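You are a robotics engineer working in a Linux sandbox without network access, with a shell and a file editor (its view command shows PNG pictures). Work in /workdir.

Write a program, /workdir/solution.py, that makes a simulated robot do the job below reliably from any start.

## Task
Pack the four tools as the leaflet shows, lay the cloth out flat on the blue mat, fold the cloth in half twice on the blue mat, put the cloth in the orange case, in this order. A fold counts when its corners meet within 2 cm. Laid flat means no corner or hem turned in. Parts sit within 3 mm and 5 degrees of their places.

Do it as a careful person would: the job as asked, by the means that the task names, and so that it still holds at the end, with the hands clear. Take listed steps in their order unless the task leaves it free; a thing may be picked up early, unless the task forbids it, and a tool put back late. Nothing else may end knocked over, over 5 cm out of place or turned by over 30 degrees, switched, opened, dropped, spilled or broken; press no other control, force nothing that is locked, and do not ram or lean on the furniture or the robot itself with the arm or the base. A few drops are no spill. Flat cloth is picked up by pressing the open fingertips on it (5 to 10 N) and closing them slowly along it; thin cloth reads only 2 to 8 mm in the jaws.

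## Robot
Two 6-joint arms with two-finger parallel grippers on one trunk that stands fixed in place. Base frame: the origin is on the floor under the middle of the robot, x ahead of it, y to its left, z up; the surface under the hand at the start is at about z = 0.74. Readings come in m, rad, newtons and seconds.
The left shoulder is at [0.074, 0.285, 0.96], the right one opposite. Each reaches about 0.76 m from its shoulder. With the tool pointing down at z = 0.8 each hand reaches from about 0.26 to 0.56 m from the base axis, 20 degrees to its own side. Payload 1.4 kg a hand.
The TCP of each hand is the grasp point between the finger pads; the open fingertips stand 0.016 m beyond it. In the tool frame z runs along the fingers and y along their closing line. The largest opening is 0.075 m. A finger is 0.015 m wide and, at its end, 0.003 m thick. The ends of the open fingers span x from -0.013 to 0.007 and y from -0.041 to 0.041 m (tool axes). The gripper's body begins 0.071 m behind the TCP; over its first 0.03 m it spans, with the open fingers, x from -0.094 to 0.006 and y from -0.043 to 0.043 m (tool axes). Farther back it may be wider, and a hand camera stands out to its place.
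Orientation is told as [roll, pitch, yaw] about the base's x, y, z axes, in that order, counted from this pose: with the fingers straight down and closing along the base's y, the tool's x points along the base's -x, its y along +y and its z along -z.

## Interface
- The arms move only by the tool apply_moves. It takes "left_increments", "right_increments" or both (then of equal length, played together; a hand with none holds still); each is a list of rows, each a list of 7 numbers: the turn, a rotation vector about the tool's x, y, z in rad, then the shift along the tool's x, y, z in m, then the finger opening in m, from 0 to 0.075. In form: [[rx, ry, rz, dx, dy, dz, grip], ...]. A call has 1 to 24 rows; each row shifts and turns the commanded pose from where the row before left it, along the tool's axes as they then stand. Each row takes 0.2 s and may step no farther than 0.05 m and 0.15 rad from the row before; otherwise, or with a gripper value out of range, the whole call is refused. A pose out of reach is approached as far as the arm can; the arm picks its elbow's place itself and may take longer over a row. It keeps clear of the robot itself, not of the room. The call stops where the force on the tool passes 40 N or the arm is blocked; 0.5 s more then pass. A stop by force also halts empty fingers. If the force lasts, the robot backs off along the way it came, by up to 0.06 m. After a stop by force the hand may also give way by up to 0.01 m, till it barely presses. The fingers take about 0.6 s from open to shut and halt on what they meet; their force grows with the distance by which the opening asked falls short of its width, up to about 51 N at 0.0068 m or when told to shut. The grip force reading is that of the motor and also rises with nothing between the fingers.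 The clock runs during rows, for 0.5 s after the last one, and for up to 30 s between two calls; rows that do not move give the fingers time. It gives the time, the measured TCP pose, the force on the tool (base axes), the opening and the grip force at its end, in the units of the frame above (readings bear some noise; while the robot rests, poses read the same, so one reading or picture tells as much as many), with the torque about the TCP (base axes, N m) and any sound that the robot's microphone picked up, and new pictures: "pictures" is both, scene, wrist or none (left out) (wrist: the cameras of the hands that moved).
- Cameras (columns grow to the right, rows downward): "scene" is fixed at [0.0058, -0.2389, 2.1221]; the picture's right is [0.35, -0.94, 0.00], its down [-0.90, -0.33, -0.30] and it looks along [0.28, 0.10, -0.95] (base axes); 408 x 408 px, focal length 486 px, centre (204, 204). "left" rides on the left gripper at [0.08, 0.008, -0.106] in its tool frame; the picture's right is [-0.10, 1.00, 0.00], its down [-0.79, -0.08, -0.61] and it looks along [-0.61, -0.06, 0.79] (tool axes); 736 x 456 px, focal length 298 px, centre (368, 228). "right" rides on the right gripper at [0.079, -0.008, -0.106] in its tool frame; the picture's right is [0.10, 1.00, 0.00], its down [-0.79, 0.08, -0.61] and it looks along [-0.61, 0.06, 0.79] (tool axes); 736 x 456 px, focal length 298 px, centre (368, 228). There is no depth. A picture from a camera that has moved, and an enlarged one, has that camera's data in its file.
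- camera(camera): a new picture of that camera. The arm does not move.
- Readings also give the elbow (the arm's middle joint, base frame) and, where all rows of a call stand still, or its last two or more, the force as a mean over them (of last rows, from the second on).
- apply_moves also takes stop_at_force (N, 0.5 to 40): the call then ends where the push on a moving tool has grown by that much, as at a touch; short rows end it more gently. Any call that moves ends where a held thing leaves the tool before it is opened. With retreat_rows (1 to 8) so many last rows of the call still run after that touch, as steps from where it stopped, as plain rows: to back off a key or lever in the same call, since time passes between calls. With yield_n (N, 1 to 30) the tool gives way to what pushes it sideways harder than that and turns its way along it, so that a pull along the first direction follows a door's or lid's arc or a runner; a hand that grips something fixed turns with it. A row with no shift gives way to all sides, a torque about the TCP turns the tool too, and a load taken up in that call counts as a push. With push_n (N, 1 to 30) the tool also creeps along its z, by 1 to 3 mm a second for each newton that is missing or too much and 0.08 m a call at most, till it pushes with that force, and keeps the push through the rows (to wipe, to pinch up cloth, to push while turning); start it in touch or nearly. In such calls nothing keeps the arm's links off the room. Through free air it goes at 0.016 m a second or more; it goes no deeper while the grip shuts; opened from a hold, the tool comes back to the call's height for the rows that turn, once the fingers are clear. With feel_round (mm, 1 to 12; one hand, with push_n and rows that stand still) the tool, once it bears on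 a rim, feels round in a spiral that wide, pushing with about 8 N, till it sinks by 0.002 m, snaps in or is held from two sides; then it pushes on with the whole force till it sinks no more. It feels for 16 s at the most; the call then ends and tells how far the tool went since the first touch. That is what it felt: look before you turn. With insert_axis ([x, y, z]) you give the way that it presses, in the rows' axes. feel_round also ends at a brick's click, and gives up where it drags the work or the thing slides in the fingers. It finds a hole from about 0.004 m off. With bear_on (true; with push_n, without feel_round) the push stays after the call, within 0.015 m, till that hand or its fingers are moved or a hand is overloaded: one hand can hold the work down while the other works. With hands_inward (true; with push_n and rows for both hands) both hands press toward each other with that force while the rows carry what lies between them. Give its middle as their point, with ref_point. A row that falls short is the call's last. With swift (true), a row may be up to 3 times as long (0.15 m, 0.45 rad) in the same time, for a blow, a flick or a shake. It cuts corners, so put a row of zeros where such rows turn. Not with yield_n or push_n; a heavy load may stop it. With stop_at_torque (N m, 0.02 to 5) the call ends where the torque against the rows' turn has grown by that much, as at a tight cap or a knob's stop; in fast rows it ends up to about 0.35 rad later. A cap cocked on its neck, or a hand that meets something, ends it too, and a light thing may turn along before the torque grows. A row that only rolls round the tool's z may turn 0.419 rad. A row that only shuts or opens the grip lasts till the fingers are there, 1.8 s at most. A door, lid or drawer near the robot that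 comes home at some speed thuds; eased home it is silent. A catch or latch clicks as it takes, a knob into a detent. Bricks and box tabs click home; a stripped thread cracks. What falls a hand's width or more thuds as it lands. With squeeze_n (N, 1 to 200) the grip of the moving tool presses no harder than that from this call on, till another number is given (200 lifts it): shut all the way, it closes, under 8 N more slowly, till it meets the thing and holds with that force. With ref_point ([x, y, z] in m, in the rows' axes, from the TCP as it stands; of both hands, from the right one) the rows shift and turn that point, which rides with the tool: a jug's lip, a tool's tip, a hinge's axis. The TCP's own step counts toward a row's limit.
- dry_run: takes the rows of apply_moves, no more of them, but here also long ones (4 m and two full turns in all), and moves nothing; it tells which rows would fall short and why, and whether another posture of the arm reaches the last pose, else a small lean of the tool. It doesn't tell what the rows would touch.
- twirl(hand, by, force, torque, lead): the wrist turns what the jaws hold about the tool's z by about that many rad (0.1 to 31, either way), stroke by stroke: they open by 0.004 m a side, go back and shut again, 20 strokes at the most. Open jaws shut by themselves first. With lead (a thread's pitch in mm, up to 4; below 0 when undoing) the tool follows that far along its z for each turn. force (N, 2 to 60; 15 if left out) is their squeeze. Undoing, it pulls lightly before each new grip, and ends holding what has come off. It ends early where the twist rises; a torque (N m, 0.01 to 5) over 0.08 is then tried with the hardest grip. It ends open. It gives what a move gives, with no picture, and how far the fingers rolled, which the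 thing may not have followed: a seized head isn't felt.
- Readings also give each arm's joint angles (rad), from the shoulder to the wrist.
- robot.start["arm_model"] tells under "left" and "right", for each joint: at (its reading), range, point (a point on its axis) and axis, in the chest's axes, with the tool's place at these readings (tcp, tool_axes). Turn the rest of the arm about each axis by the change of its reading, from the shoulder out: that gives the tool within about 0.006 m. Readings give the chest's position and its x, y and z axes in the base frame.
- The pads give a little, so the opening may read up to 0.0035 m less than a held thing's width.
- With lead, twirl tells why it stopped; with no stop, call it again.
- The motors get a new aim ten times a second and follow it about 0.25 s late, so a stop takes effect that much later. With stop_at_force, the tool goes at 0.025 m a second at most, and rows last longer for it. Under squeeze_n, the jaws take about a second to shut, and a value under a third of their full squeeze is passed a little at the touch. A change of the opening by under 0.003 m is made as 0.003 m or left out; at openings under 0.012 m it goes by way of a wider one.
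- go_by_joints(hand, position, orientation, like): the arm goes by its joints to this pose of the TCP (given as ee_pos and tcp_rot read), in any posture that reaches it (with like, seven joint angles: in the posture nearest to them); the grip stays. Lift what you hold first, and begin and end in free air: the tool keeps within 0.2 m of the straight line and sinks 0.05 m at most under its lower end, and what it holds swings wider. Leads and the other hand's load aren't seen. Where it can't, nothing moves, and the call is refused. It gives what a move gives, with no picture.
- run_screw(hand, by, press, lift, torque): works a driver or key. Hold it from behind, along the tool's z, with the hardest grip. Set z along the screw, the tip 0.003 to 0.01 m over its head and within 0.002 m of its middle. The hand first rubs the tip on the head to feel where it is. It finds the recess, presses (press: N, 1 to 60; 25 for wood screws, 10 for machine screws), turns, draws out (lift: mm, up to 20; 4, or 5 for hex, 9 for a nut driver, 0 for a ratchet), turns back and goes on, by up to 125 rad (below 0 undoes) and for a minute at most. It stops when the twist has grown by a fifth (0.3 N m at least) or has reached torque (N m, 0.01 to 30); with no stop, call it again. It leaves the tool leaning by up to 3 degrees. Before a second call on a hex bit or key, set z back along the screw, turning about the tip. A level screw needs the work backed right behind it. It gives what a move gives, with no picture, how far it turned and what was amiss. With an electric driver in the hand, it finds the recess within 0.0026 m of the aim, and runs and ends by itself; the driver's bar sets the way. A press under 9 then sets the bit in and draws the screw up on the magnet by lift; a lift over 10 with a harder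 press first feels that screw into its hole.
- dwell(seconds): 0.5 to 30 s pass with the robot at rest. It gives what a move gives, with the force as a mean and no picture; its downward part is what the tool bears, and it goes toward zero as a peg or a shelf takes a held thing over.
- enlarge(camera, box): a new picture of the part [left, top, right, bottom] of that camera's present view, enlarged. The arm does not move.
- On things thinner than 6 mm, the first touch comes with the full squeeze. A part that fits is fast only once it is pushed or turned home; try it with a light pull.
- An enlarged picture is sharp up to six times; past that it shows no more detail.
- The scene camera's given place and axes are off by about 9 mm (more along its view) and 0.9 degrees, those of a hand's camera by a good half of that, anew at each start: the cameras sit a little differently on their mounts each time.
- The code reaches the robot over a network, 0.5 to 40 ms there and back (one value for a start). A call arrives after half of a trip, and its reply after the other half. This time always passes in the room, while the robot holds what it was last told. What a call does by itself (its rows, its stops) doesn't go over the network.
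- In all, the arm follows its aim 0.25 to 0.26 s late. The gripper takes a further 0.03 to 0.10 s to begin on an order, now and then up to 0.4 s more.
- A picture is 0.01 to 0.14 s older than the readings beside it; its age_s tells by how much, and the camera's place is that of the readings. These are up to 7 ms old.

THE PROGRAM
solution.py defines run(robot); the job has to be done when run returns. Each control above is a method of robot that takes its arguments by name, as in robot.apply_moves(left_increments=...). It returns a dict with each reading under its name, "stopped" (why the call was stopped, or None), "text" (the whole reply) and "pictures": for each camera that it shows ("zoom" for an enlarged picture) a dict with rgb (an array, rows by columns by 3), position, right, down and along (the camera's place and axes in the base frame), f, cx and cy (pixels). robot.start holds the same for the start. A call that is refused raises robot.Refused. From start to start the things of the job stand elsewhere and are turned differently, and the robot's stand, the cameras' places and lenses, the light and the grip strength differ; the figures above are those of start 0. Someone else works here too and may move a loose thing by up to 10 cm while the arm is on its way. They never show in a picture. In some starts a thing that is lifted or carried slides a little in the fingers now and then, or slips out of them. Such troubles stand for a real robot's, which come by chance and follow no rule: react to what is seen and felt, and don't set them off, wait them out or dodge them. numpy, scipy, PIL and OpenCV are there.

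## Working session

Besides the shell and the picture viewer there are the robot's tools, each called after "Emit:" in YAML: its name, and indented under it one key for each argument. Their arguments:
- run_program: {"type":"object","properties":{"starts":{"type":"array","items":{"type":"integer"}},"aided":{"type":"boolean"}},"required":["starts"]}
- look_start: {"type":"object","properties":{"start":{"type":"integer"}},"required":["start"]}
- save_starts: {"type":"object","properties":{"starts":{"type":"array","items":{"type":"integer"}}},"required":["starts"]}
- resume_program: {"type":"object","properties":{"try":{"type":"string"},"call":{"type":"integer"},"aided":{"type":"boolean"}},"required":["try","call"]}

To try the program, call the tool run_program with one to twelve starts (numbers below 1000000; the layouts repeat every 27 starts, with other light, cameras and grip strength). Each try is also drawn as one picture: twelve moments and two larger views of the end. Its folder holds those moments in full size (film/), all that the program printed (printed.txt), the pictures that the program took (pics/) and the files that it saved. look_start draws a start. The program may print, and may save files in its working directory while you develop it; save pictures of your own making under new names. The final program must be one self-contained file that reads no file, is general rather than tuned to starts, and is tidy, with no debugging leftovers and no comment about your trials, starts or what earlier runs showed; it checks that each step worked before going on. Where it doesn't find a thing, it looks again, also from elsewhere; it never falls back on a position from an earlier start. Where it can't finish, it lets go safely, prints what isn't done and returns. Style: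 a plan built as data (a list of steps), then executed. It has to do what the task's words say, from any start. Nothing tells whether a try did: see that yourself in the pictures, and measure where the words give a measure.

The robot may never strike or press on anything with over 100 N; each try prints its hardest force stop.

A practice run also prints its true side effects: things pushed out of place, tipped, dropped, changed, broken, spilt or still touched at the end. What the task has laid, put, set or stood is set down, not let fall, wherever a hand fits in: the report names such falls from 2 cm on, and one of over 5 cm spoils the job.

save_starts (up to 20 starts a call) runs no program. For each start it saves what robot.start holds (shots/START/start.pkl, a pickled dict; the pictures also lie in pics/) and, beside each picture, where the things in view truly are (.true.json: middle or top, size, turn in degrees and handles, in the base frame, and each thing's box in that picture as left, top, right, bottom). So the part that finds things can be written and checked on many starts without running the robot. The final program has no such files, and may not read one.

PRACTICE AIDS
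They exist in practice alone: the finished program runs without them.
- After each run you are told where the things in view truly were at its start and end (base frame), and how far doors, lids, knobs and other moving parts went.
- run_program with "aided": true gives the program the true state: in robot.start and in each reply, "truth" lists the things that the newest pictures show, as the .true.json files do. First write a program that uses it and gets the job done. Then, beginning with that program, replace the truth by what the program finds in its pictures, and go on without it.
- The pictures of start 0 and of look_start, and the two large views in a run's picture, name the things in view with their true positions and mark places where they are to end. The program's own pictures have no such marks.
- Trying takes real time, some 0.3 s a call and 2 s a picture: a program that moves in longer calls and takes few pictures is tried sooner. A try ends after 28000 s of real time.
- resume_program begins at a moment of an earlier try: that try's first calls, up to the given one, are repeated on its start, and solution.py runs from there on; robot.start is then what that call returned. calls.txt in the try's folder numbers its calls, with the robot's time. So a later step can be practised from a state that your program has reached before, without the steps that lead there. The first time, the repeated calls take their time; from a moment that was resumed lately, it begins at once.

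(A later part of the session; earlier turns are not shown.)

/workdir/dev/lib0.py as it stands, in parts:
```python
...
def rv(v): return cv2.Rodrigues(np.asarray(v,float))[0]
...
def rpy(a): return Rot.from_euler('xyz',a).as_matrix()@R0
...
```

View /workdir/dev/m1.png

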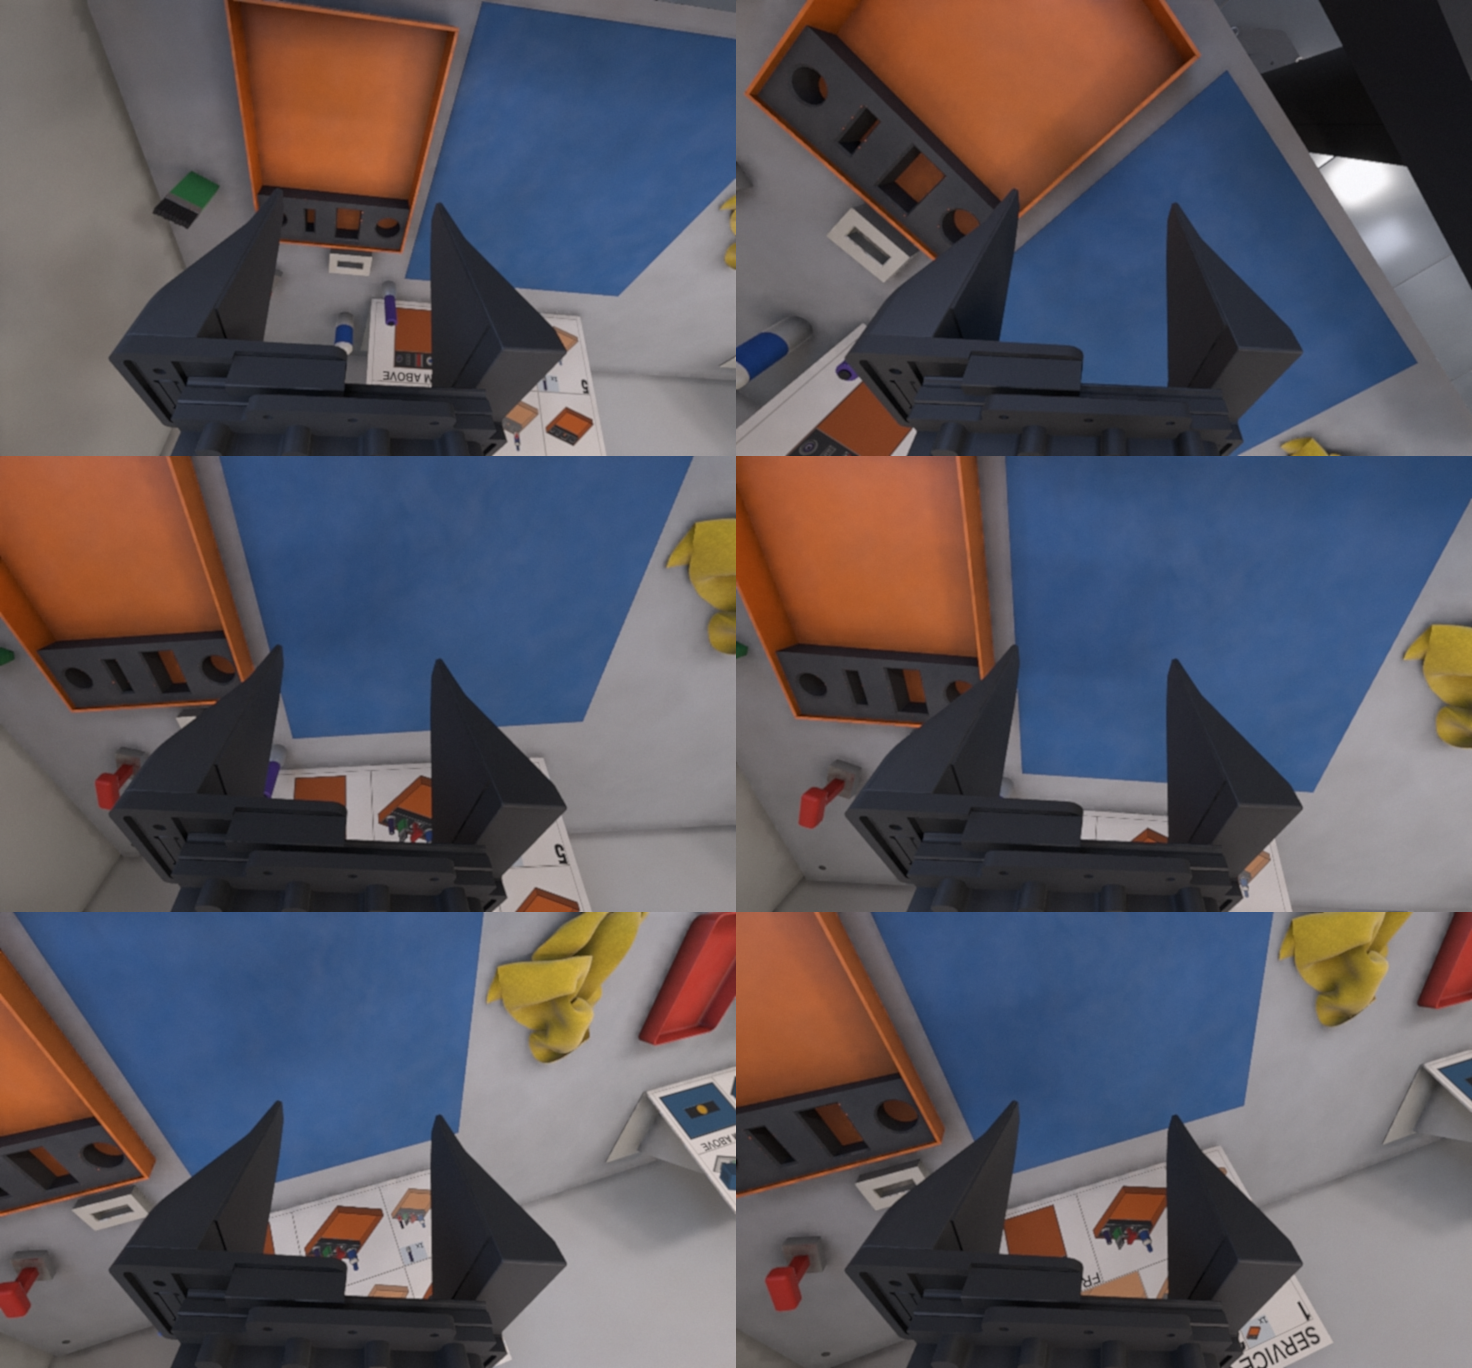

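```bash
cd /workdir; cat > dev/kin0.py <<'E'
import numpy as np,pickle,cv2
from lib0 import *
d=pickle.load(open('/workdir/shots/0/start.pkl','rb'))
def fk(m,q,full=False):
    R=np.eye(3);t=np.zeros(3);out=[]
    for i in range(7):
        a=np.array(m['axis'][i]);p=np.array(m['point'][i])
        out.append((R@p+t,R@a))
        if not a.any(): continue
        r=rv(a/np.linalg.norm(a)*(q[i]-m['at'][i]))
        t=t+R@(p-r@p);R=R@r
    res=(R@np.array(m['tcp'])+t,R@np.array(m['tool_axes']).T)
    return (*res,out) if full else res
if __name__=='__main__':
  np.set_printoptions(precision=4,suppress=True)
  for s in (0,3,7):
    d=pickle.load(open(f'/workdir/shots/{s}/start.pkl','rb'))
    for h in 'left','right':
        m=d['arm_model'][h]
        p,R,o=fk(m,[0,0,0,np.pi/2,np.pi/2,np.pi/2,0],True)
        print(h,p,R.ravel(),d['chest position'])
        for x in o: print('  ',*x)
        pp=np.array(d[h+'_ee_pos']);RR=rpy(d[h+'_tcp_rot']);c=d['pictures'][h]
        print('cam',RR.T@(c['position']-pp),RR.T@c['right'],RR.T@c['down'],RR.T@c['along'],c['f'],c['cx'],c['cy'])
  for s in range(30):
    d=pickle.load(open(f'/workdir/shots/{s}/start.pkl','rb'))
    print(s,[(c['f'],c['cx'],c['cy'],c['rgb'].shape[:2]) for c in d['pictures'].values()],d['pictures']['scene']['position'])
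E
cd dev; python3 kin0.py
```

```text
left [0.281  0.3    0.0837] [-1.     -0.     -0.0002 -0.0001  1.      0.      0.0002  0.     -1.    ] [-0.0, 0.0, 0.9599]
   [ 0.06    0.3    -0.0409] [ 0.  0. -1.]
   [0.08 0.3  0.  ] [-0.  1.  0.]
   [0.08 0.3  0.  ] [0. 0. 0.]
   [0.0801 0.3    0.264 ] [-0.  1.  0.]
   [0.3251 0.2999 0.3239] [-0.  1.  0.]
   [0.3645 0.3    0.25  ] [ 1.      0.     -0.0001]
   [0.325  0.3    0.2147] [ 0.0002 -0.      1.    ]
cam [ 0.0797  0.008  -0.1064] [-0.0977  0.9952 -0.0006] [-0.7873 -0.0776 -0.6116] [-0.6088 -0.0594  0.7912] 297.6 368.0 228.0
right [ 0.281  -0.3     0.0837] [-1.     -0.0001  0.0001 -0.0001  1.     -0.     -0.0001 -0.     -1.    ] [-0.0, 0.0, 0.9599]
   [ 0.06   -0.3    -0.0409] [0. 0. 1.]
   [ 0.08 -0.3   0.  ] [-0.0001  1.      0.    ]
   [ 0.08 -0.3   0.  ] [0. 0. 0.]
   [ 0.08  -0.3    0.264] [-0.0001  1.      0.    ]
   [ 0.325 -0.3    0.324] [-0.0001  1.      0.    ]
   [ 0.3645 -0.3     0.2501] [-1.     -0.0001 -0.    ]
   [ 0.325  -0.3     0.2147] [ 0.0001 -0.     -1.    ]
cam [ 0.0793 -0.0085 -0.1049] [0.096  0.9954 0.0011] [-0.7886  0.0767 -0.61  ] [-0.6073  0.0577  0.7923] 297.6 368.0 228.0
left [0.2809 0.3    0.0837] [-1.     -0.     -0.     -0.      1.      0.0001  0.      0.0001 -1.    ] [0.0001, -0.0001, 0.9602]
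   [ 0.06    0.3    -0.0409] [ 0.  0. -1.]
   [0.08   0.2999 0.    ] [-0.  1.  0.]
   [0.08   0.2999 0.    ] [0. 0. 0.]
   [0.08  0.3   0.264] [-0.  1. -0.]
   [0.325 0.3   0.324] [-0.  1. -0.]
   [0.3645 0.3    0.25  ] [ 1.  0. -0.]
   [0.325  0.3    0.2147] [ 0.     -0.0001  1.    ]
cam [ 0.0797  0.0079 -0.1063] [-0.0997  0.995  -0.0006] [-0.7865 -0.0791 -0.6124] [-0.6095 -0.0606  0.7905] 297.6 368.0 228.0
right [ 0.281  -0.3     0.0837] [-1. -0.  0. -0.  1.  0. -0.  0. -1.] [0.0001, -0.0001, 0.9602]
   [ 0.06   -0.3    -0.0409] [0. 0. 1.]
   [ 0.08 -0.3   0.  ] [-0.0001  1.      0.    ]
   [ 0.08 -0.3   0.  ] [0. 0. 0.]
   [ 0.08   -0.2999  0.264 ] [-0.0001  1.      0.    ]
   [ 0.325  -0.3     0.3239] [-0.0001  1.     -0.    ]
   [ 0.3645 -0.3     0.25  ] [-1.     -0.0001  0.    ]
   [ 0.325  -0.3     0.2146] [ 0.  0. -1.]
cam [ 0.0785 -0.0071 -0.1045] [ 0.0962  0.9953 -0.0007] [-0.7873  0.0756 -0.6119] [-0.609   0.0593  0.7909] 297.6 368.0 228.0
left [0.2811 0.3    0.0837] [-1.     -0.0001 -0.0001 -0.0001  1.      0.      0.0001  0.0001 -1.    ] [-0.0001, -0.0002, 0.9601]
   [ 0.06    0.3    -0.0409] [ 0.  0. -1.]
   [0.08   0.2999 0.    ] [0. 1. 0.]
   [0.08   0.2999 0.    ] [0. 0. 0.]
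   [0.0801 0.3    0.264 ] [0. 1. 0.]
   [0.325  0.3    0.3239] [0. 1. 0.]
   [0.3645 0.3    0.25  ] [ 1.     -0.     -0.0001]
   [0.325  0.3    0.2146] [ 0.0001 -0.      1.    ]
cam [ 0.0798  0.0077 -0.1064] [-0.0961  0.9954 -0.0005] [-0.7876 -0.0765 -0.6115] [-0.6087 -0.0583  0.7913] 297.6 368.0 228.0
right [ 0.2809 -0.2999  0.0837] [-1.      0.     -0.0001  0.      1.      0.0001  0.0001  0.0001 -1.    ] [-0.0001, -0.0002, 0.9601]
   [ 0.06   -0.3    -0.0409] [0. 0. 1.]
   [ 0.08 -0.3   0.  ] [-0.  1.  0.]
   [ 0.08 -0.3   0.  ] [0. 0. 0.]
   [ 0.08  -0.3    0.264] [-0.  1.  0.]
   [ 0.325 -0.3    0.324] [-0.  1. -0.]
   [ 0.3645 -0.3     0.25  ] [-1.     -0.      0.0001]
   [ 0.325  -0.3     0.2147] [-0.0001  0.0001 -1.    ]
cam [ 0.0791 -0.007  -0.105 ] [0.0991 0.9951 0.0003] [-0.787   0.0785 -0.612 ] [-0.6091  0.0604  0.7907] 297.6 368.0 228.0
0 [(485.5, 204.0, 204.0, (408, 408)), (297.6, 368.0, 228.0, (456, 736)), (297.6, 368.0, 228.0, (456, 736))] [ 0.0058 -0.2389  2.1221]
1 [(560.5, 204.0, 204.0, (408, 408)), (297.6, 368.0, 228.0, (456, 736)), (297.6, 368.0, 228.0, (456, 736))] [-0.2213  1.257   1.8384]
2 [(416.1, 204.0, 204.0, (408, 408)), (297.6, 368.0, 228.0, (456, 736)), (297.6, 368.0, 228.0, (456, 736))] [0.0996 0.7176 1.3783]
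3 [(415.4, 204.0, 204.0, (408, 408)), (297.6, 368.0, 228.0, (456, 736)), (297.6, 368.0, 228.0, (456, 736))] [-0.0659 -0.1098  2.152 ]
4 [(560.5, 204.0, 204.0, (408, 408)), (297.6, 368.0, 228.0, (456, 736)), (297.6, 368.0, 228.0, (456, 736))] [-0.2614  0.9516  2.0232]
5 [(560.5, 204.0, 204.0, (408, 408)), (297.6, 368.0, 228.0, (456, 736)), (297.6, 368.0, 228.0, (456, 736))] [0.0613 1.0735 1.5891]
6 [(462.9, 204.0, 204.0, (408, 408)), (297.6, 368.0, 228.0, (456, 736)), (297.6, 368.0, 228.0, (456, 736))] [-0.005  -0.3026  2.0958]
7 [(560.5, 204.0, 204.0, (408, 408)), (297.6, 368.0, 228.0, (456, 736)), (297.6, 368.0, 228.0, (456, 736))] [-1.2089  1.8298  2.2308]
8 [(400.2, 204.0, 204.0, (408, 408)), (297.6, 368.0, 228.0, (456, 736)), (297.6, 368.0, 228.0, (456, 736))] [0.2268 0.6636 1.4113]
9 [(392.6, 204.0, 204.0, (408, 408)), (297.6, 368.0, 228.0, (456, 736)), (297.6, 368.0, 228.0, (456, 736))] [0.1568 0.7407 1.4914]
10 [(560.5, 204.0, 204.0, (408, 408)), (297.6, 368.0, 228.0, (456, 736)), (297.6, 368.0, 228.0, (456, 736))] [-0.0673  0.9618  2.1392]
11 [(349.2, 204.0, 204.0, (408, 408)), (297.6, 368.0, 228.0, (456, 736)), (297.6, 368.0, 228.0, (456, 736))] [ 0.048  -0.4183  1.6945]
12 [(407.8, 204.0, 204.0, (408, 408)), (297.6, 368.0, 228.0, (456, 736)), (297.6, 368.0, 228.0, (456, 736))] [ 0.0428 -0.3445  2.1408]
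13 [(560.5, 204.0, 204.0, (408, 408)), (297.6, 368.0, 228.0, (456, 736)), (297.6, 368.0, 228.0, (456, 736))] [-0.3011  1.0537  1.9607]
14 [(560.5, 204.0, 204.0, (408, 408)), (297.6, 368.0, 228.0, (456, 736)), (297.6, 368.0, 228.0, (456, 736))] [-0.2608  0.9146  2.1296]
15 [(338.3, 204.0, 204.0, (408, 408)), (297.6, 368.0, 228.0, (456, 736)), (297.6, 368.0, 228.0, (456, 736))] [ 0.0267 -0.5203  1.6973]
16 [(305.3, 204.0, 204.0, (408, 408)), (297.6, 368.0, 228.0, (456, 736)), (297.6, 368.0, 228.0, (456, 736))] [ 0.127  -0.0614  1.823 ]
17 [(395.8, 204.0, 204.0, (408, 408)), (297.6, 368.0, 228.0, (456, 736)), (297.6, 368.0, 228.0, (456, 736))] [0.1662 0.5451 1.6555]
18 [(560.5, 204.0, 204.0, (408, 408)), (297.6, 368.0, 228.0, (456, 736)), (297.6, 368.0, 228.0, (456, 736))] [-0.3901  0.8147  2.1943]
19 [(560.5, 204.0, 204.0, (408, 408)), (297.6, 368.0, 228.0, (456, 736)), (297.6, 368.0, 228.0, (456, 736))] [-0.1882  1.0485  2.0234]
20 [(557.0, 204.0, 204.0, (408, 408)), (297.6, 368.0, 228.0, (456, 736)), (297.6, 368.0, 228.0, (456, 736))] [-0.1569  0.5408  1.8875]
21 [(336.8, 204.0, 204.0, (408, 408)), (297.6, 368.0, 228.0, (456, 736)), (297.6, 368.0, 228.0, (456, 736))] [ 0.0934 -0.4778  1.6639]
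22 [(360.4, 204.0, 204.0, (408, 408)), (297.6, 368.0, 228.0, (456, 736)), (297.6, 368.0, 228.0, (456, 736))] [0.2192 0.4371 1.6299]
23 [(560.5, 204.0, 204.0, (408, 408)), (297.6, 368.0, 228.0, (456, 736)), (297.6, 368.0, 228.0, (456, 736))] [-0.1057  0.9747  2.1575]
24 [(411.9, 204.0, 204.0, (408, 408)), (297.6, 368.0, 228.0, (456, 736)), (297.6, 368.0, 228.0, (456, 736))] [0.0368 0.728  1.4012]
25 [(560.5, 204.0, 204.0, (408, 408)), (297.6, 368.0, 228.0, (456, 736)), (297.6, 368.0, 228.0, (456, 736))] [-0.0343  1.0559  1.2542]
26 [(173.7, 204.0, 204.0, (408, 408)), (297.6, 368.0, 228.0, (456, 736)), (297.6, 368.0, 228.0, (456, 736))] [ 0.0225 -0.0021  1.4745]
27 [(307.0, 204.0, 204.0, (408, 408)), (297.6, 368.0, 228.0, (456, 736)), (297.6, 368.0, 228.0, (456, 736))] [0.2297 0.1911 1.7861]
28 [(560.5, 204.0, 204.0, (408, 408)), (297.6, 368.0, 228.0, (456, 736)), (297.6, 368.0, 228.0, (456, 736))] [-0.1556  0.9293  2.2024]
29 [(487.8, 204.0, 204.0, (408, 408)), (297.6, 368.0, 228.0, (456, 736)), (297.6, 368.0, 228.0, (456, 736))] [0.0191 0.2897 2.0882]
```

```bash
cd /workdir; cat > dev/lib1.py <<'E'
import numpy as np, cv2, time, pickle
from scipy.spatial.transform import Rotation as Rot
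R0=np.diag([-1.,1,-1])
SIDE={'left':1,'right':-1}
def rv(v): return cv2.Rodrigues(np.asarray(v,float))[0]
def logr(R): return Rot.from_matrix(R).as_rotvec()
def rpy(a): return Rot.from_euler('xyz',a).as_matrix()@R0
def Rx(a): c,s=np.cos(a),np.sin(a); return np.array([[1,0,0],[0,c,-s],[0,s,c]])
def Ry(a): c,s=np.cos(a),np.sin(a); return np.array([[c,0,s],[0,1,0],[-s,0,c]])
def Rz(a): c,s=np.cos(a),np.sin(a); return np.array([[c,-s,0],[s,c,0],[0,0,1]])
def orient(yaw=0,tilt=0,side=0,spin=0): return Rz(yaw)@Ry(-tilt)@Rx(side)@Rz(spin)@R0
LO=np.array([-2.583,-1.536,0.035,-1.536,0.035,-2.059]);HI=np.array([3.019,2.059,3.054,1.536,3.107,2.059])
def fk(h,q,full=False):
    s=SIDE[h];R=Rz(-s*q[0]);p=np.array([0.06,0.3*s,0.96]);J=[(p,np.array([0,0,-s*1.]))]
    p=p+R@[0.02,0,0];J.append((p,R[:,1]));R=R@Ry(q[1])
    p=p+R@[0,0,0.264];J.append((p,R[:,1]));R=R@Ry(q[2]-np.pi/2)
    p=p+R@[0.245,0,0.06];J.append((p,R[:,1]));R=R@Ry(q[3]-np.pi/2)
    p=p+R@[0,0,-0.074];J.append((p,s*R[:,0]));R=R@Rx(s*(q[4]-np.pi/2))
    J.append((p,s*R[:,2]));R=R@Rz(s*q[5])@R0
    p=p+R@[0.044,0,0.1663]
    return (p,R,J) if full else (p,R)
def ik(h,p,R,margin=0.03):
    s=SIDE[h];w=np.asarray(p)-R@[0.044,0,0.1663]-[0.06,0.3*s,0.96]
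    a1=np.arctan2(w[1],w[0]);M=Rz(-a1)@R@R0
    a6=np.arcsin(-M[1,2]);phi=np.arctan2(M[0,2],M[2,2]);a7=np.arctan2(M[1,0],M[1,1])
    x=np.hypot(w[0],w[1])-0.02+0.074*np.sin(phi);z=w[2]+0.074*np.cos(phi)
    l1,l2=0.264,np.hypot(0.245,0.06);c=(x*x+z*z-l1*l1-l2*l2)/(2*l1*l2)
    if abs(c)>0.995: return None
    e=np.arccos(c);q2=np.arctan2(x,z)-np.arctan2(l2*np.sin(e),l1+l2*c);q4=e+np.arctan2(0.06,0.245)
    q=np.array([-s*a1,q2,q4,phi+np.pi-q2-q4,s*a6+np.pi/2,s*a7])
    return q if (q>LO+margin).all() and (q<HI-margin).all() else None
LOG=[]
class Bot:
    def __init__(s,robot):
        s.r=robot; s.last=robot.start
        s.grip={h:float(np.clip(s.last[h+'_opening'],0,0.075)) for h in('left','right')}
        LOG.append(('start',None,s.slim(robot.start)))
    def slim(s,r):
        d={k:v for k,v in r.items() if k!='pictures'}
        d['pictures']={c:{a:b for a,b in p.items() if a!='rgb'} for c,p in r['pictures'].items()}
        return d
    def call(s,name,**k):
        t=time.time()
        r=getattr(s.r,name)(**k)
        if 'left_ee_pos' in r: s.last=r
        d=s.slim(r); d['real']=time.time()-t
        LOG.append((name,k,d))
        pickle.dump(LOG,open('log.pkl','wb'))
        for key in r:
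            if 'out of reach' in key: print(len(LOG)-1,key,r[key])
        if r['stopped']: print(len(LOG)-1,'stopped:',r['stopped'])
        return r
    def pose(s,h): return np.array(s.last[h+'_ee_pos']),rpy(s.last[h+'_tcp_rot'])
    def q(s,h): return np.delete(s.last[h+'_joint angles'],2)
    def play(s,tracks,hold=0,**k):
        rows={}
        for h,tr in tracks.items():
            p0,Rc=s.pose(h);rr=[]
            for p,R,g in tr:
                rr.append([*map(float,logr(Rc.T@R)),*map(float,Rc.T@(p-p0)),float(np.clip(g,0,0.075))]);p0,Rc=p,R
            rows[h]=rr+[[0,0,0,0,0,0,float(g)]]*hold; s.grip[h]=g
        N=len(rows[h]);pics=k.pop('pictures','none')
        for i in range(0,N,24):
            r=s.call('apply_moves',**{h+'_increments':rows[h][i:i+24] for h in rows},pictures=pics if i+24>=N else 'none',**k)
            if r['stopped'] or any('out of reach' in key for key in r): break
        return r
    def path(s,goals,step=0.04,turn=0.14,n=1,joint=False,**k):
        def curve(h,p,R):
            p0,Rc=s.pose(h);p=p0 if p is None else np.array(p,float);R=Rc if R is None else R
            if joint:
                q0,q1=ik(h,p0,Rc,-0.05),ik(h,p,R,0)
                return lambda u:fk(h,q0+(q1-q0)*u)
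            w=logr(Rc.T@R)
            return lambda u:(p0+(p-p0)*u,Rc@rv(w*u))
        cs={h:curve(h,p,R) for h,(p,R,g) in goals.items()}
        for c in cs.values():
            P=[c(u) for u in np.linspace(0,1,11)]
            n=max(n,*[10*max(np.linalg.norm(a[0]-b[0])/step,np.linalg.norm(logr(a[1].T@b[1]))/turn) for a,b in zip(P,P[1:])])
        n=int(np.ceil(n-1e-6));tr={}
        for h,(p,R,g) in goals.items():
            g0=s.grip[h];g=g0 if g is None else g
            tr[h]=[(*cs[h]((i+1)/n),g0+(g-g0)*(i+1)/n) for i in range(n)]
        return s.play(tr,**k)
    def go(s,h,p=None,R=None,g=None,**k): return s.path({h:(p,R,g)},**k)
    def truth(s,name):
        for n,k,d in LOG[::-1]:
            for t in d.get('truth') or []:
                if t['name']==name: return t
E
cat > dev/e2.py <<'E'
def run(robot):
    b=Bot(robot)
    mat=np.array(b.truth('blue mat')['top']); case=np.array(b.truth('service case')['centre'])
    b.path({'left':([0.3,0.45,1.0],orient(0.5,0.2),None),'right':([0.3,-0.45,1.0],orient(-0.5,0.2),None)},joint=True)
    rng=np.random.default_rng(1)
    for h,sg in (('right',-1),('left',1)):
        i=0
        while i<22:
            p=np.array([rng.uniform(0.3,0.52),mat[1]+sg*rng.uniform(-0.1,0.33),rng.uniform(0.88,1.02)])
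            R=orient(rng.uniform(-1.2,1.2),rng.uniform(-0.4,0.6),rng.uniform(-0.5,0.5))
            q=ik(h,p,R,0.1)
            if q is None: continue
            c=p+R@[0.08,0,-0.106];a=R@[-0.45,0,0.89]
            hit=c+a*(0.74-c[2])/a[2]
            if c[0]<0.25 or a[2]>-0.5 or abs(hit[0]-mat[0])>0.2 or abs(hit[1]-mat[1]+0.1*(sg<0))>0.15: continue
            if (p+R@[-0.1,0,-0.08])[0]>0.56: continue
            i+=1
            r=b.go(h,p,R,joint=True,hold=1,pictures='wrist')
            print(h,i,np.round(b.pose(h)[0]-p,4),np.round(b.q(h)-q,3),r[h+'_contact_force'],round(LOG[-1][2]['real'],2),r['time_s'])
        b.go(h,[0.3,sg*0.45,1.0],orient(sg*0.5,0.2),joint=True)
E
cat dev/lib1.py dev/e2.py > solution.py; cd dev; python3 -c "
from lib1 import *
L=pickle.load(open('../runs/005_start16/log.pkl','rb'))
for n,k,d in L[::6]:
  for h in SIDE:
    q=np.delete(d[h+'_joint angles'],2);p,R=fk(h,q)
    print(np.round(1000*(p-d[h+'_ee_pos']),1),np.round(logr(R@rpy(d[h+'_tcp_rot']).T),3),np.round(ik(h,p,R,-0.1)-q,5))
"
```

```text
[-0.2  0.4 -0.3] [0.002 0.001 0.001] [-0.  0. -0.  0.  0.  0.]
[0.1 0.  0.1] [0.    0.001 0.   ] [ 0. -0.  0.  0.  0.  0.]
[-0.2  0.1 -0.1] [ 0.001  0.001 -0.002] [ 0. -0.  0. -0.  0.  0.]
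[-0.1  0.1 -0. ] [ 0.001  0.    -0.   ] [ 0. -0.  0. -0.  0.  0.]
[-0.5  0.4 -0.2] [0.001 0.001 0.   ] [ 0.  0. -0.  0.  0.  0.]
[ 0.2 -0.3  0.1] [ 0.001 -0.    -0.001] [ 0. -0.  0. -0.  0.  0.]
[-0.4 -0.  -0.2] [-0.001  0.001  0.   ] [ 0.  0. -0. -0.  0.  0.]
[-0.4  0.6 -0.3] [0.    0.    0.001] [ 0. -0.  0. -0.  0. -0.]
[-0.5 -0.  -0.3] [0.001 0.003 0.   ] [ 0.  0. -0. -0.  0.  0.]
[-0.2 -0.2  0. ] [-0.     0.002 -0.001] [ 0. -0.  0.  0.  0.  0.]
[-0.3 -0.   0.1] [ 0.001  0.    -0.   ] [-0. -0. -0.  0.  0. -0.]
[-0.1 -0.2  0.1] [-0.001  0.     0.001] [ 0. -0.  0. -0.  0. -0.]
[-0.4  0.   0. ] [-0.001  0.001  0.002] [ 0. -0.  0.  0.  0.  0.]
[ 0.1 -0.3  0.2] [ 0.001 -0.001  0.001] [ 0. -0.  0. -0.  0. -0.]
```

Emit:
run_program:
  starts: [16,3,21]
  aided: true

```text
start 16: the program ran to its end; ended at 121 s after 47 calls; force stops 0; side effects: none; picture: runs/006_start16/film.png
truly, at the start (base frame, m): screen spray middle [0.737, -0.293, 0.793], turned 53.0 degrees; module puller middle [0.635, -0.436, 0.772], turned -113.0 degrees; dusting brush middle [0.446, -0.508, 0.785], turned 60.0 degrees; pocket torch middle [0.631, -0.22, 0.782], turned 152.0 degrees; cloth middle [0.391, 0.344, 0.758], its own corners [[0.288, 0.414, 0.746], [0.319, 0.346, 0.742], [0.405, 0.233, 0.744], [0.478, 0.361, 0.78]], 26% lying open; blue mat top [0.41, 0.01, 0.742], turned -90.0 degrees; orange case top [0.338, -0.325, 0.744], turned -90.0 degrees; service case middle [0.375, -0.325, 0.758], turned -90.0 degrees; brush holder middle [0.57, -0.295, 0.749], turned -90.0 degrees
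truly, at the end (base frame, m): screen spray middle [0.737, -0.293, 0.793], turned 53.0 degrees; module puller middle [0.635, -0.436, 0.772], turned -113.0 degrees; dusting brush middle [0.446, -0.508, 0.785], turned 60.0 degrees; pocket torch middle [0.631, -0.22, 0.782], turned 152.0 degrees; cloth middle [0.391, 0.344, 0.758], its own corners [[0.288, 0.414, 0.746], [0.319, 0.346, 0.742], [0.405, 0.233, 0.744], [0.478, 0.361, 0.78]], 26% lying open; blue mat top [0.41, 0.01, 0.742], turned -90.0 degrees; orange case top [0.338, -0.325, 0.744], turned -90.0 degrees; service case middle [0.375, -0.325, 0.758], turned -90.0 degrees; scrap tray middle [0.43, 0.595, 0.755], turned -90.0 degrees; brush holder middle [0.57, -0.295, 0.749], turned -90.0 degrees
0.0011  0.0013] [-0.001 -0.004  0.003 -0.002 -0.011 -0.002] [0.4, 0.3, 1.0] 3.06 53.9
right 22 [-0.0006  0.0018 -0.0007] [ 0.007  0.002  0.    -0.     0.003  0.006] [2.2, 0.9, 1.0] 2.46 55.7
left 1 [0.003  0.0039 0.0015] [-0.008 -0.003 -0.003  0.003  0.005 -0.009] [-0.8, 0.9, -0.3] 4.43 62.0
left 2 [-0.0002 -0.0011 -0.0013] [-0.     0.004  0.001 -0.006 -0.008  0.001] [1.0, 0.0, 0.5] 3.09 64.4
left 3 [-0.0012 -0.0028 -0.0007] [ 0.008  0.004 -0.001 -0.001  0.005  0.015] [0.9, -0.1, 0.4] 4.17 67.5
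left 4 [0.0005 0.0017 0.0005] [-0.008 -0.001 -0.003  0.009 -0.013 -0.005] [1.1, -1.0, 0.6] 2.34 69.3
left 5 [-0.0001 -0.0009  0.0022] [ 0.008 -0.01   0.008 -0.009  0.014  0.008] [-1.2, 0.5, -1.2] 2.08 70.8
left 6 [-0.0018  0.0017  0.0012] [-0.003 -0.012  0.014 -0.008 -0.009 -0.014] [-0.4, 1.2, -0.7] 3.67 74.6
left 7 [-0.0005 -0.0016  0.0021] [ 0.003  0.003 -0.014  0.008  0.003  0.016] [-4.5, 3.3, -2.0] 3.93 78.2
left 8 [ 0.004   0.0011 -0.0035] [-0.     0.027 -0.024  0.008  0.011 -0.002] [1.3, -1.3, -0.5] 2.98 80.3
left 9 [-0.0025 -0.      0.003 ] [-0.003 -0.008 -0.007  0.023 -0.012 -0.004] [1.0, 0.6, 0.5] 3.22 82.7
left 10 [-0.0012  0.0008  0.0005] [ 0.002 -0.017  0.016 -0.013  0.006 -0.002] [-1.3, 0.8, -0.6] 2.5 85.1
left 11 [ 0.0023  0.0013 -0.0024] [-0.011  0.016 -0.012  0.006 -0.016  0.012] [0.2, -0.9, 0.2] 2.72 87.1
left 12 [ 0.0017 -0.0032  0.0007] [ 0.01  -0.002  0.001 -0.014  0.002 -0.015] [1.6, -0.8, 0.7] 1.92 88.6
left 13 [-0.0028  0.0026 -0.0005] [-0.003 -0.02   0.033 -0.011  0.007  0.006] [-2.0, 0.1, -1.2] 3.01 91.2
left 14 [-0.0006 -0.0011 -0.0009] [ 0.005  0.006 -0.003  0.003  0.006  0.016] [1.7, -0.1, 1.0] 3.78 94.8
left 15 [-0.0002  0.0042  0.0035] [-0.008 -0.022  0.029 -0.015 -0.007 -0.009] [-3.7, 2.5, -2.0] 3.71 98.3
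left 16 [ 0.0004 -0.0033 -0.0003] [ 0.007  0.016 -0.022  0.016  0.006  0.016] [0.5, -0.3, 0.4] 4.23 102.3
left 17 [-0.001   0.0018  0.0013] [ 0.001 -0.016  0.023 -0.016  0.004 -0.01 ] [-1.6, 3.7, 0.0] 3.37 105.8
left 18 [-0.0001 -0.0032 -0.0011] [ 0.01   0.011 -0.01   0.003  0.008  0.014] [0.2, -0.9, -0.3] 3.72 109.2
left 19 [-0.0014  0.0044  0.0042] [-0.005 -0.013  0.008  0.012  0.001  0.   ] [-2.6, 0.8, 0.1] 2.03 110.8
left 20 [ 0.0002 -0.0022 -0.0043] [ 0.003  0.018 -0.003 -0.011 -0.006 -0.011] [0.9, -0.9, 0.3] 4.14 114.5
left 21 [ 0.0004 -0.0017 -0.0006] [ 0.    -0.001  0.007 -0.013 -0.006  0.01 ] [-0.8, 0.0, -0.2] 2.44 116.1
left 22 [-0.0025  0.0027  0.0026] [-0.002 -0.015  0.013  0.005  0.01  -0.003] [-1.3, 0.5, -0.5] 3.4 118.7

start 3: the program ran to its end; ended at 119 s after 47 calls; force stops 0; side effects: none; picture: runs/006_start3/film.png
truly, at the start (base frame, m): screen spray middle [0.679, -0.375, 0.793], turned 37.0 degrees; module puller middle [0.414, -0.425, 0.772], turned -51.0 degrees; dusting brush middle [0.527, -0.386, 0.785], turned 127.0 degrees; pocket torch middle [0.65, -0.131, 0.782], turned -123.0 degrees; cloth middle [0.403, 0.462, 0.76], its own corners [[0.29, 0.493, 0.741], [0.358, 0.43, 0.741], [0.481, 0.432, 0.741], [0.425, 0.594, 0.751]], 25% lying open; blue mat top [0.36, 0.11, 0.742], turned -90.0 degrees; orange case top [0.288, -0.225, 0.744], turned -90.0 degrees; service case middle [0.325, -0.225, 0.758], turned -90.0 degrees; brush holder middle [0.52, -0.195, 0.749], turned -90.0 degrees
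truly, at the end (base frame, m): screen spray middle [0.679, -0.375, 0.793], turned 37.0 degrees; module puller middle [0.414, -0.425, 0.772], turned -51.0 degrees; dusting brush middle [0.527, -0.386, 0.785], turned 127.0 degrees; pocket torch middle [0.65, -0.131, 0.782], turned -123.0 degrees; cloth middle [0.403, 0.462, 0.76], its own corners [[0.29, 0.493, 0.741], [0.358, 0.43, 0.741], [0.481, 0.432, 0.741], [0.425, 0.594, 0.751]], 25% lying open; blue mat top [0.36, 0.11, 0.742], turned -90.0 degrees; orange case top [0.288, -0.225, 0.744], turned -90.0 degrees; service case middle [0.325, -0.225, 0.758], turned -90.0 degrees; scrap tray middle [0.38, 0.695, 0.755], turned -90.0 degrees; brush holder middle [0.52, -0.195, 0.749], turned -90.0 degrees
0.0001  0.0019] [ 0.002 -0.002 -0.007  0.016 -0.009 -0.007] [1.7, 0.0, 1.4] 2.84 56.9
right 22 [ 0.0011 -0.0011  0.0039] [-0.002 -0.016  0.007 -0.008  0.006  0.002] [-2.4, -0.7, -0.9] 2.96 59.3
left 1 [-0.0025  0.0038  0.0004] [-0.006 -0.029  0.039 -0.026  0.005 -0.017] [-1.7, 0.4, -0.5] 3.85 64.7
left 2 [-0.0012 -0.0011 -0.0016] [ 0.008  0.005 -0.     0.002  0.011  0.023] [1.8, -0.4, 0.1] 4.04 68.3
left 3 [-0.0041 -0.001   0.0027] [ 0.004 -0.024  0.021 -0.01  -0.009 -0.004] [-0.5, 0.7, -0.4] 2.82 70.6
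left 4 [0.004  0.0002 0.0027] [-0.003  0.004 -0.014  0.001  0.006 -0.007] [0.3, -0.3, -0.1] 3.76 73.3
left 5 [-0.0044  0.0026 -0.0016] [-0.002 -0.003  0.006  0.012  0.002  0.015] [2.0, -1.2, -0.1] 5.22 77.3
left 6 [-0.     -0.0013  0.0004] [ 0.002 -0.005  0.007 -0.012  0.    -0.005] [1.2, -0.4, -0.2] 5.01 80.8
left 7 [-0.0006  0.0006 -0.0004] [ 0.005 -0.002  0.005 -0.003  0.015  0.009] [-1.0, 0.2, 0.6] 3.93 84.2
left 8 [-0.0019  0.0017  0.0003] [-0.001 -0.007  0.01  -0.001  0.001  0.006] [-3.8, 1.9, -0.4] 2.32 85.8
left 9 [-0.0024  0.003  -0.0007] [-0.002 -0.021  0.035 -0.017 -0.008 -0.018] [-0.5, 0.9, 0.0] 2.0 87.2
left 10 [ 0.0029 -0.004   0.0024] [ 0.016  0.006 -0.024  0.013  0.014  0.013] [1.4, 0.3, 0.7] 4.06 90.9
left 11 [-0.0004 -0.001   0.0004] [-0.004  0.002 -0.001  0.005 -0.013  0.007] [0.1, -0.5, -0.4] 2.58 92.4
left 12 [0.0027 0.0039 0.0002] [-0.007 -0.006  0.    -0.01   0.012  0.004] [-2.0, -0.4, 0.0] 3.0 94.8
left 13 [ 0.     -0.0007 -0.0014] [-0.002  0.014 -0.008  0.006 -0.01  -0.012] [1.8, -0.7, -0.2] 2.31 96.5
left 14 [0.0021 0.0062 0.0017] [-0.015 -0.007  0.001  0.007  0.009 -0.002] [2.5, 0.4, 0.5] 2.48 98.3
left 15 [-0.0039 -0.0024 -0.0042] [ 0.007 -0.012  0.034 -0.027 -0.007 -0.005] [-2.8, 2.7, -1.5] 3.09 100.6
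left 16 [ 0.0016 -0.0016  0.002 ] [ 0.006  0.013 -0.025  0.019  0.011 -0.001] [0.7, -0.6, -0.1] 1.93 101.8
left 17 [-0.0001 -0.0011 -0.0025] [ 0.003 -0.007  0.017 -0.018  0.     0.014] [0.1, 0.2, 1.4] 4.82 105.7
left 18 [-0.0032 -0.0053  0.0052] [ 0.011 -0.015  0.001 -0.001 -0.01   0.002] [1.9, -1.0, 1.0] 3.23 107.8
left 19 [ 0.0021  0.0044 -0.0007] [-0.005  0.011 -0.012  0.011  0.017 -0.005] [1.1, -0.8, 0.1] 2.58 109.8
left 20 [-0.0037 -0.0023  0.0016] [ 0.005 -0.022  0.027 -0.018 -0.012  0.002] [-2.9, 1.4, -1.4] 2.8 111.8
left 21 [ 0.0024  0.0012 -0.0011] [ 0.     0.016 -0.023  0.016  0.011 -0.009] [1.5, -1.2, 0.9] 3.08 113.9
left 22 [-0.0016 -0.0005 -0.0002] [ 0.004 -0.006  0.008 -0.005  0.005  0.021] [1.0, -1.1, 0.0] 3.26 116.5

start 21: the program ran to its end; ended at 121 s after 47 calls; force stops 0; side effects: none; picture: runs/006_start21/film.png
truly, at the start (base frame, m): screen spray middle [0.677, -0.191, 0.793], turned -82.0 degrees; module puller middle [0.771, -0.362, 0.772], turned -9.0 degrees; dusting brush middle [0.511, -0.464, 0.785], turned 25.0 degrees; pocket torch middle [0.724, -0.267, 0.782], turned -36.0 degrees; cloth middle [0.405, 0.409, 0.759], its own corners [[0.278, 0.442, 0.745], [0.349, 0.39, 0.741], [0.469, 0.353, 0.741], [0.425, 0.484, 0.752]], 26% lying open; blue mat top [0.46, 0.06, 0.742], turned -90.0 degrees; orange case top [0.388, -0.275, 0.744], turned -90.0 degrees; service case middle [0.425, -0.275, 0.758], turned -90.0 degrees; brush holder middle [0.62, -0.245, 0.749], turned -90.0 degrees
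truly, at the end (base frame, m): screen spray middle [0.677, -0.191, 0.793], turned -82.0 degrees; module puller middle [0.771, -0.362, 0.772], turned -9.0 degrees; dusting brush middle [0.511, -0.464, 0.785], turned 25.0 degrees; pocket torch middle [0.724, -0.267, 0.782], turned -36.0 degrees; cloth middle [0.405, 0.409, 0.759], its own corners [[0.278, 0.442, 0.745], [0.349, 0.39, 0.741], [0.469, 0.353, 0.741], [0.425, 0.484, 0.752]], 26% lying open; blue mat top [0.46, 0.06, 0.742], turned -90.0 degrees; orange case top [0.388, -0.275, 0.744], turned -90.0 degrees; service case middle [0.425, -0.275, 0.758], turned -90.0 degrees; scrap tray middle [0.48, 0.645, 0.755], turned -90.0 degrees
026] [-0.002 -0.002 -0.014  0.008  0.006 -0.015] [1.0, -0.4, 1.6] 3.62 56.5
right 22 [-0.0003 -0.0019  0.0002] [-0.007 -0.006  0.003  0.004 -0.012  0.004] [-0.8, -1.3, 0.3] 3.06 58.6
left 1 [ 0.0017 -0.0002  0.0029] [-0.006  0.002 -0.014  0.008 -0.011  0.001] [-0.8, 0.0, 0.4] 3.9 64.9
left 2 [-0.0019  0.0019 -0.0034] [ 0.    -0.009  0.025 -0.015  0.001 -0.013] [-2.8, 2.7, -1.7] 3.55 68.6
left 3 [-0.0005 -0.0023 -0.    ] [ 0.006  0.005 -0.008  0.004  0.007  0.009] [-1.8, 1.0, -1.1] 4.33 72.2
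left 4 [ 0.003   0.0004 -0.0013] [ 0.     0.018 -0.02   0.008  0.005 -0.003] [2.4, -1.0, 0.3] 3.19 74.3
left 5 [-0.0029  0.0011  0.0028] [-0.003 -0.014  0.011  0.003 -0.011  0.   ] [2.1, -0.8, 0.5] 3.09 76.4
left 6 [ 0.0042 -0.0008 -0.0012] [ 0.005  0.024 -0.021  0.003  0.011 -0.006] [0.9, -0.4, -0.6] 2.28 78.2
left 7 [-0.0055  0.0019  0.0014] [-0.005 -0.029  0.032 -0.009 -0.    -0.009] [0.4, 0.5, 0.5] 2.99 80.5
left 8 [ 0.0006  0.0011 -0.0011] [-0.006  0.006 -0.004  0.002 -0.003  0.017] [1.0, 0.2, -0.2] 2.81 82.4
left 9 [ 0.0038 -0.002  -0.0012] [ 0.006  0.011 -0.004 -0.016 -0.001 -0.013] [3.1, -1.5, -0.1] 2.4 84.0
left 10 [-0.004   0.0018  0.0023] [-0.001 -0.02   0.02  -0.001  0.003  0.006] [-0.8, -0.1, -1.0] 1.81 85.3
left 11 [ 0.0025 -0.001  -0.001 ] [ 0.002  0.013 -0.018  0.002 -0.002 -0.007] [-2.8, 0.6, -0.6] 2.75 87.8
left 12 [-0.0011  0.0005 -0.0003] [ 0.001  0.002 -0.004  0.005  0.01   0.013] [1.2, -0.2, 0.7] 4.08 91.4
left 13 [-0.0015 -0.0019  0.0032] [ 0.008 -0.016  0.007 -0.008  0.002  0.001] [-0.9, 1.7, -0.6] 3.19 93.7
left 14 [ 0.0013  0.0021 -0.0036] [-0.006  0.014 -0.001 -0.005 -0.001 -0.001] [0.6, -0.5, 0.8] 2.93 96.0
left 15 [-0.0013  0.0014  0.0018] [ 0.002 -0.007  0.004  0.003  0.006 -0.008] [-1.6, 0.7, 0.0] 4.07 99.4
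left 16 [-0.0004 -0.0008 -0.0031] [ 0.     0.01  -0.002 -0.001 -0.003  0.014] [0.7, -0.5, 0.5] 4.13 103.3
left 17 [-0.0001  0.0014  0.0019] [-0.002 -0.013  0.012 -0.01  -0.003 -0.011] [-0.9, 0.5, -0.8] 4.39 106.8
left 18 [-0.0016 -0.0018  0.0026] [ 0.014 -0.003 -0.01   0.02   0.018  0.01 ] [1.3, -1.1, 1.1] 2.6 108.6
left 19 [-0.0009  0.0016 -0.002 ] [-0.008 -0.01   0.02  -0.018 -0.01   0.   ] [-1.0, 0.8, -0.2] 3.55 111.5
left 20 [ 0.0001  0.0016 -0.0015] [-0.     0.003  0.002  0.001  0.007 -0.004] [0.5, 0.0, -0.2] 1.98 113.0
left 21 [-0.0016 -0.001  -0.0002] [ 0.005 -0.006  0.012 -0.009 -0.004 -0.007] [0.7, -1.6, -0.1] 2.02 114.4
left 22 [-0.0001 -0.0013 -0.0003] [ 0.006  0.005 -0.009  0.008  0.008 -0.002] [-1.9, -0.2, -0.2] 4.48 118.1
```

```bash
cd /workdir; ls runs; d=$(ls -d runs/* | tail -1); cat $d/printed.txt | cut -c1-200
```

```text
002_start1
004_start16
005_start16
006_start16
006_start21
006_start3
right 1 [ 0.0187 -0.0618 -0.0291] [-0.139  0.081  0.014 -0.008  0.061 -0.002] [-3.1, -1.8, 0.1] 2.93 5.3
right 2 [ 0.0044  0.0004 -0.0018] [ 0.002  0.016 -0.02   0.002  0.013  0.   ] [-1.2, -0.9, 0.0] 2.93 7.2
right 3 [ 0.0003 -0.0003 -0.0019] [-0.003  0.007  0.002 -0.003 -0.002  0.005] [0.5, 2.0, -0.5] 2.91 9.2
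right 4 [-0.0042 -0.0008  0.0061] [ 0.002 -0.033  0.031 -0.01   0.001  0.006] [-2.9, -1.0, -0.7] 2.43 11.1
right 5 [ 0.0035  0.0024 -0.0048] [-0.001  0.035 -0.032  0.014 -0.012 -0.012] [0.7, 0.2, -0.7] 4.35 14.8
right 6 [-0.0003 -0.0011  0.0021] [-0.002 -0.02   0.023 -0.015  0.003  0.012] [-0.5, -0.5, -0.2] 2.91 17.6
right 7 [ 0.0004  0.0002 -0.0039] [ 0.003  0.017 -0.011  0.009  0.009 -0.008] [0.9, 1.0, 0.8] 2.59 19.3
right 8 [0.0009 0.0013 0.0006] [-0.003  0.004 -0.009  0.003 -0.008  0.007] [-0.1, -0.2, 0.4] 3.95 22.5
right 9 [0.0011 0.     0.0034] [ 0.003 -0.008 -0.004 -0.     0.011 -0.005] [1.9, 1.0, 0.0] 3.57 24.5
right 10 [-0.0028  0.     -0.0056] [ 0.004  0.007  0.011 -0.004 -0.002 -0.002] [-0.5, -0.9, -0.4] 3.05 26.3
right 11 [ 0.0005 -0.0017  0.001 ] [-0.006 -0.    -0.003  0.006 -0.006  0.007] [-2.3, -2.1, -1.2] 3.99 29.4
right 12 [-0.003   0.0022  0.0022] [ 0.009 -0.011  0.012 -0.007  0.006 -0.006] [-1.1, -0.2, -0.1] 5.26 33.8
right 13 [ 0.0001 -0.0014 -0.0062] [-0.003  0.008  0.01  -0.008 -0.     0.007] [2.2, 1.2, 0.4] 2.52 35.3
right 14 [0.0008 0.0009 0.0025] [-0.002  0.    -0.01   0.01  -0.007 -0.   ] [1.6, 1.0, 0.0] 4.67 39.2
right 15 [0.0013 0.0005 0.0009] [ 0.003  0.002 -0.012  0.009  0.009 -0.011] [0.8, 0.3, 0.5] 4.73 43.2
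right 16 [ 0.001  -0.001   0.0043] [-0.005 -0.012  0.002  0.002 -0.005  0.005] [-0.3, -0.1, 1.4] 3.24 45.4
right 17 [0.0008 0.0004 0.    ] [ 0.001  0.007 -0.007  0.006  0.002 -0.   ] [1.2, 1.4, -0.1] 3.21 47.4
right 18 [-0.0024 -0.0019 -0.0007] [-0.005 -0.012  0.018 -0.008 -0.01   0.008] [-1.1, -0.9, 0.1] 4.65 51.3
right 19 [0.0001 0.0003 0.0021] [ 0.003 -0.009  0.007 -0.005  0.004 -0.011] [-1.6, -2.0, -0.4] 2.52 52.8
right 20 [ 0.0034  0.0032 -0.0057] [-0.     0.027 -0.019 -0.005  0.006  0.006] [1.5, 1.2, -0.3] 2.31 54.4
right 21 [-0.0025 -0.0001  0.0019] [ 0.002 -0.002 -0.007  0.016 -0.009 -0.007] [1.7, 0.0, 1.4] 2.84 56.9
right 22 [ 0.0011 -0.0011  0.0039] [-0.002 -0.016  0.007 -0.008  0.006  0.002] [-2.4, -0.7, -0.9] 2.96 59.3
left 1 [-0.0025  0.0038  0.0004] [-0.006 -0.029  0.039 -0.026  0.005 -0.017] [-1.7, 0.4, -0.5] 3.85 64.7
left 2 [-0.0012 -0.0011 -0.0016] [ 0.008  0.005 -0.     0.002  0.011  0.023] [1.8, -0.4, 0.1] 4.04 68.3
left 3 [-0.0041 -0.001   0.0027] [ 0.004 -0.024  0.021 -0.01  -0.009 -0.004] [-0.5, 0.7, -0.4] 2.82 70.6
left 4 [0.004  0.0002 0.0027] [-0.003  0.004 -0.014  0.001  0.006 -0.007] [0.3, -0.3, -0.1] 3.76 73.3
left 5 [-0.0044  0.0026 -0.0016] [-0.002 -0.003  0.006  0.012  0.002  0.015] [2.0, -1.2, -0.1] 5.22 77.3
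left 6 [-0.     -0.0013  0.0004] [ 0.002 -0.005  0.007 -0.012  0.    -0.005] [1.2, -0.4, -0.2] 5.01 80.8
left 7 [-0.0006  0.0006 -0.0004] [ 0.005 -0.002  0.005 -0.003  0.015  0.009] [-1.0, 0.2, 0.6] 3.93 84.2
left 8 [-0.0019  0.0017  0.0003] [-0.001 -0.007  0.01  -0.001  0.001  0.006] [-3.8, 1.9, -0.4] 2.32 85.8
left 9 [-0.0024  0.003  -0.0007] [-0.002 -0.021  0.035 -0.017 -0.008 -0.018] [-0.5, 0.9, 0.0] 2.0 87.2
left 10 [ 0.0029 -0.004   0.0024] [ 0.016  0.006 -0.024  0.013  0.014  0.013] [1.4, 0.3, 0.7] 4.06 90.9
left 11 [-0.0004 -0.001   0.0004] [-0.004  0.002 -0.001  0.005 -0.013  0.007] [0.1, -0.5, -0.4] 2.58 92.4
left 12 [0.0027 0.0039 0.0002] [-0.007 -0.006  0.    -0.01   0.012  0.004] [-2.0, -0.4, 0.0] 3.0 94.8
left 13 [ 0.     -0.0007 -0.0014] [-0.002  0.014 -0.008  0.006 -0.01  -0.012] [1.8, -0.7, -0.2] 2.31 96.5
left 14 [0.0021 0.0062 0.0017] [-0.015 -0.007  0.001  0.007  0.009 -0.002] [2.5, 0.4, 0.5] 2.48 98.3
left 15 [-0.0039 -0.0024 -0.0042] [ 0.007 -0.012  0.034 -0.027 -0.007 -0.005] [-2.8, 2.7, -1.5] 3.09 100.6
left 16 [ 0.0016 -0.0016  0.002 ] [ 0.006  0.013 -0.025  0.019  0.011 -0.001] [0.7, -0.6, -0.1] 1.93 101.8
left 17 [-0.0001 -0.0011 -0.0025] [ 0.003 -0.007  0.017 -0.018  0.     0.014] [0.1, 0.2, 1.4] 4.82 105.7
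left 18 [-0.0032 -0.0053  0.0052] [ 0.011 -0.015  0.001 -0.001 -0.01   0.002] [1.9, -1.0, 1.0] 3.23 107.8
left 19 [ 0.0021  0.0044 -0.0007] [-0.005  0.011 -0.012  0.011  0.017 -0.005] [1.1, -0.8, 0.1] 2.58 109.8
left 20 [-0.0037 -0.0023  0.0016] [ 0.005 -0.022  0.027 -0.018 -0.012  0.002] [-2.9, 1.4, -1.4] 2.8 111.8
left 21 [ 0.0024  0.0012 -0.0011] [ 0.     0.016 -0.023  0.016  0.011 -0.009] [1.5, -1.2, 0.9] 3.08 113.9
left 22 [-0.0016 -0.0005 -0.0002] [ 0.004 -0.006  0.008 -0.005  0.005  0.021] [1.0, -1.1, 0.0] 3.26 116.5
```

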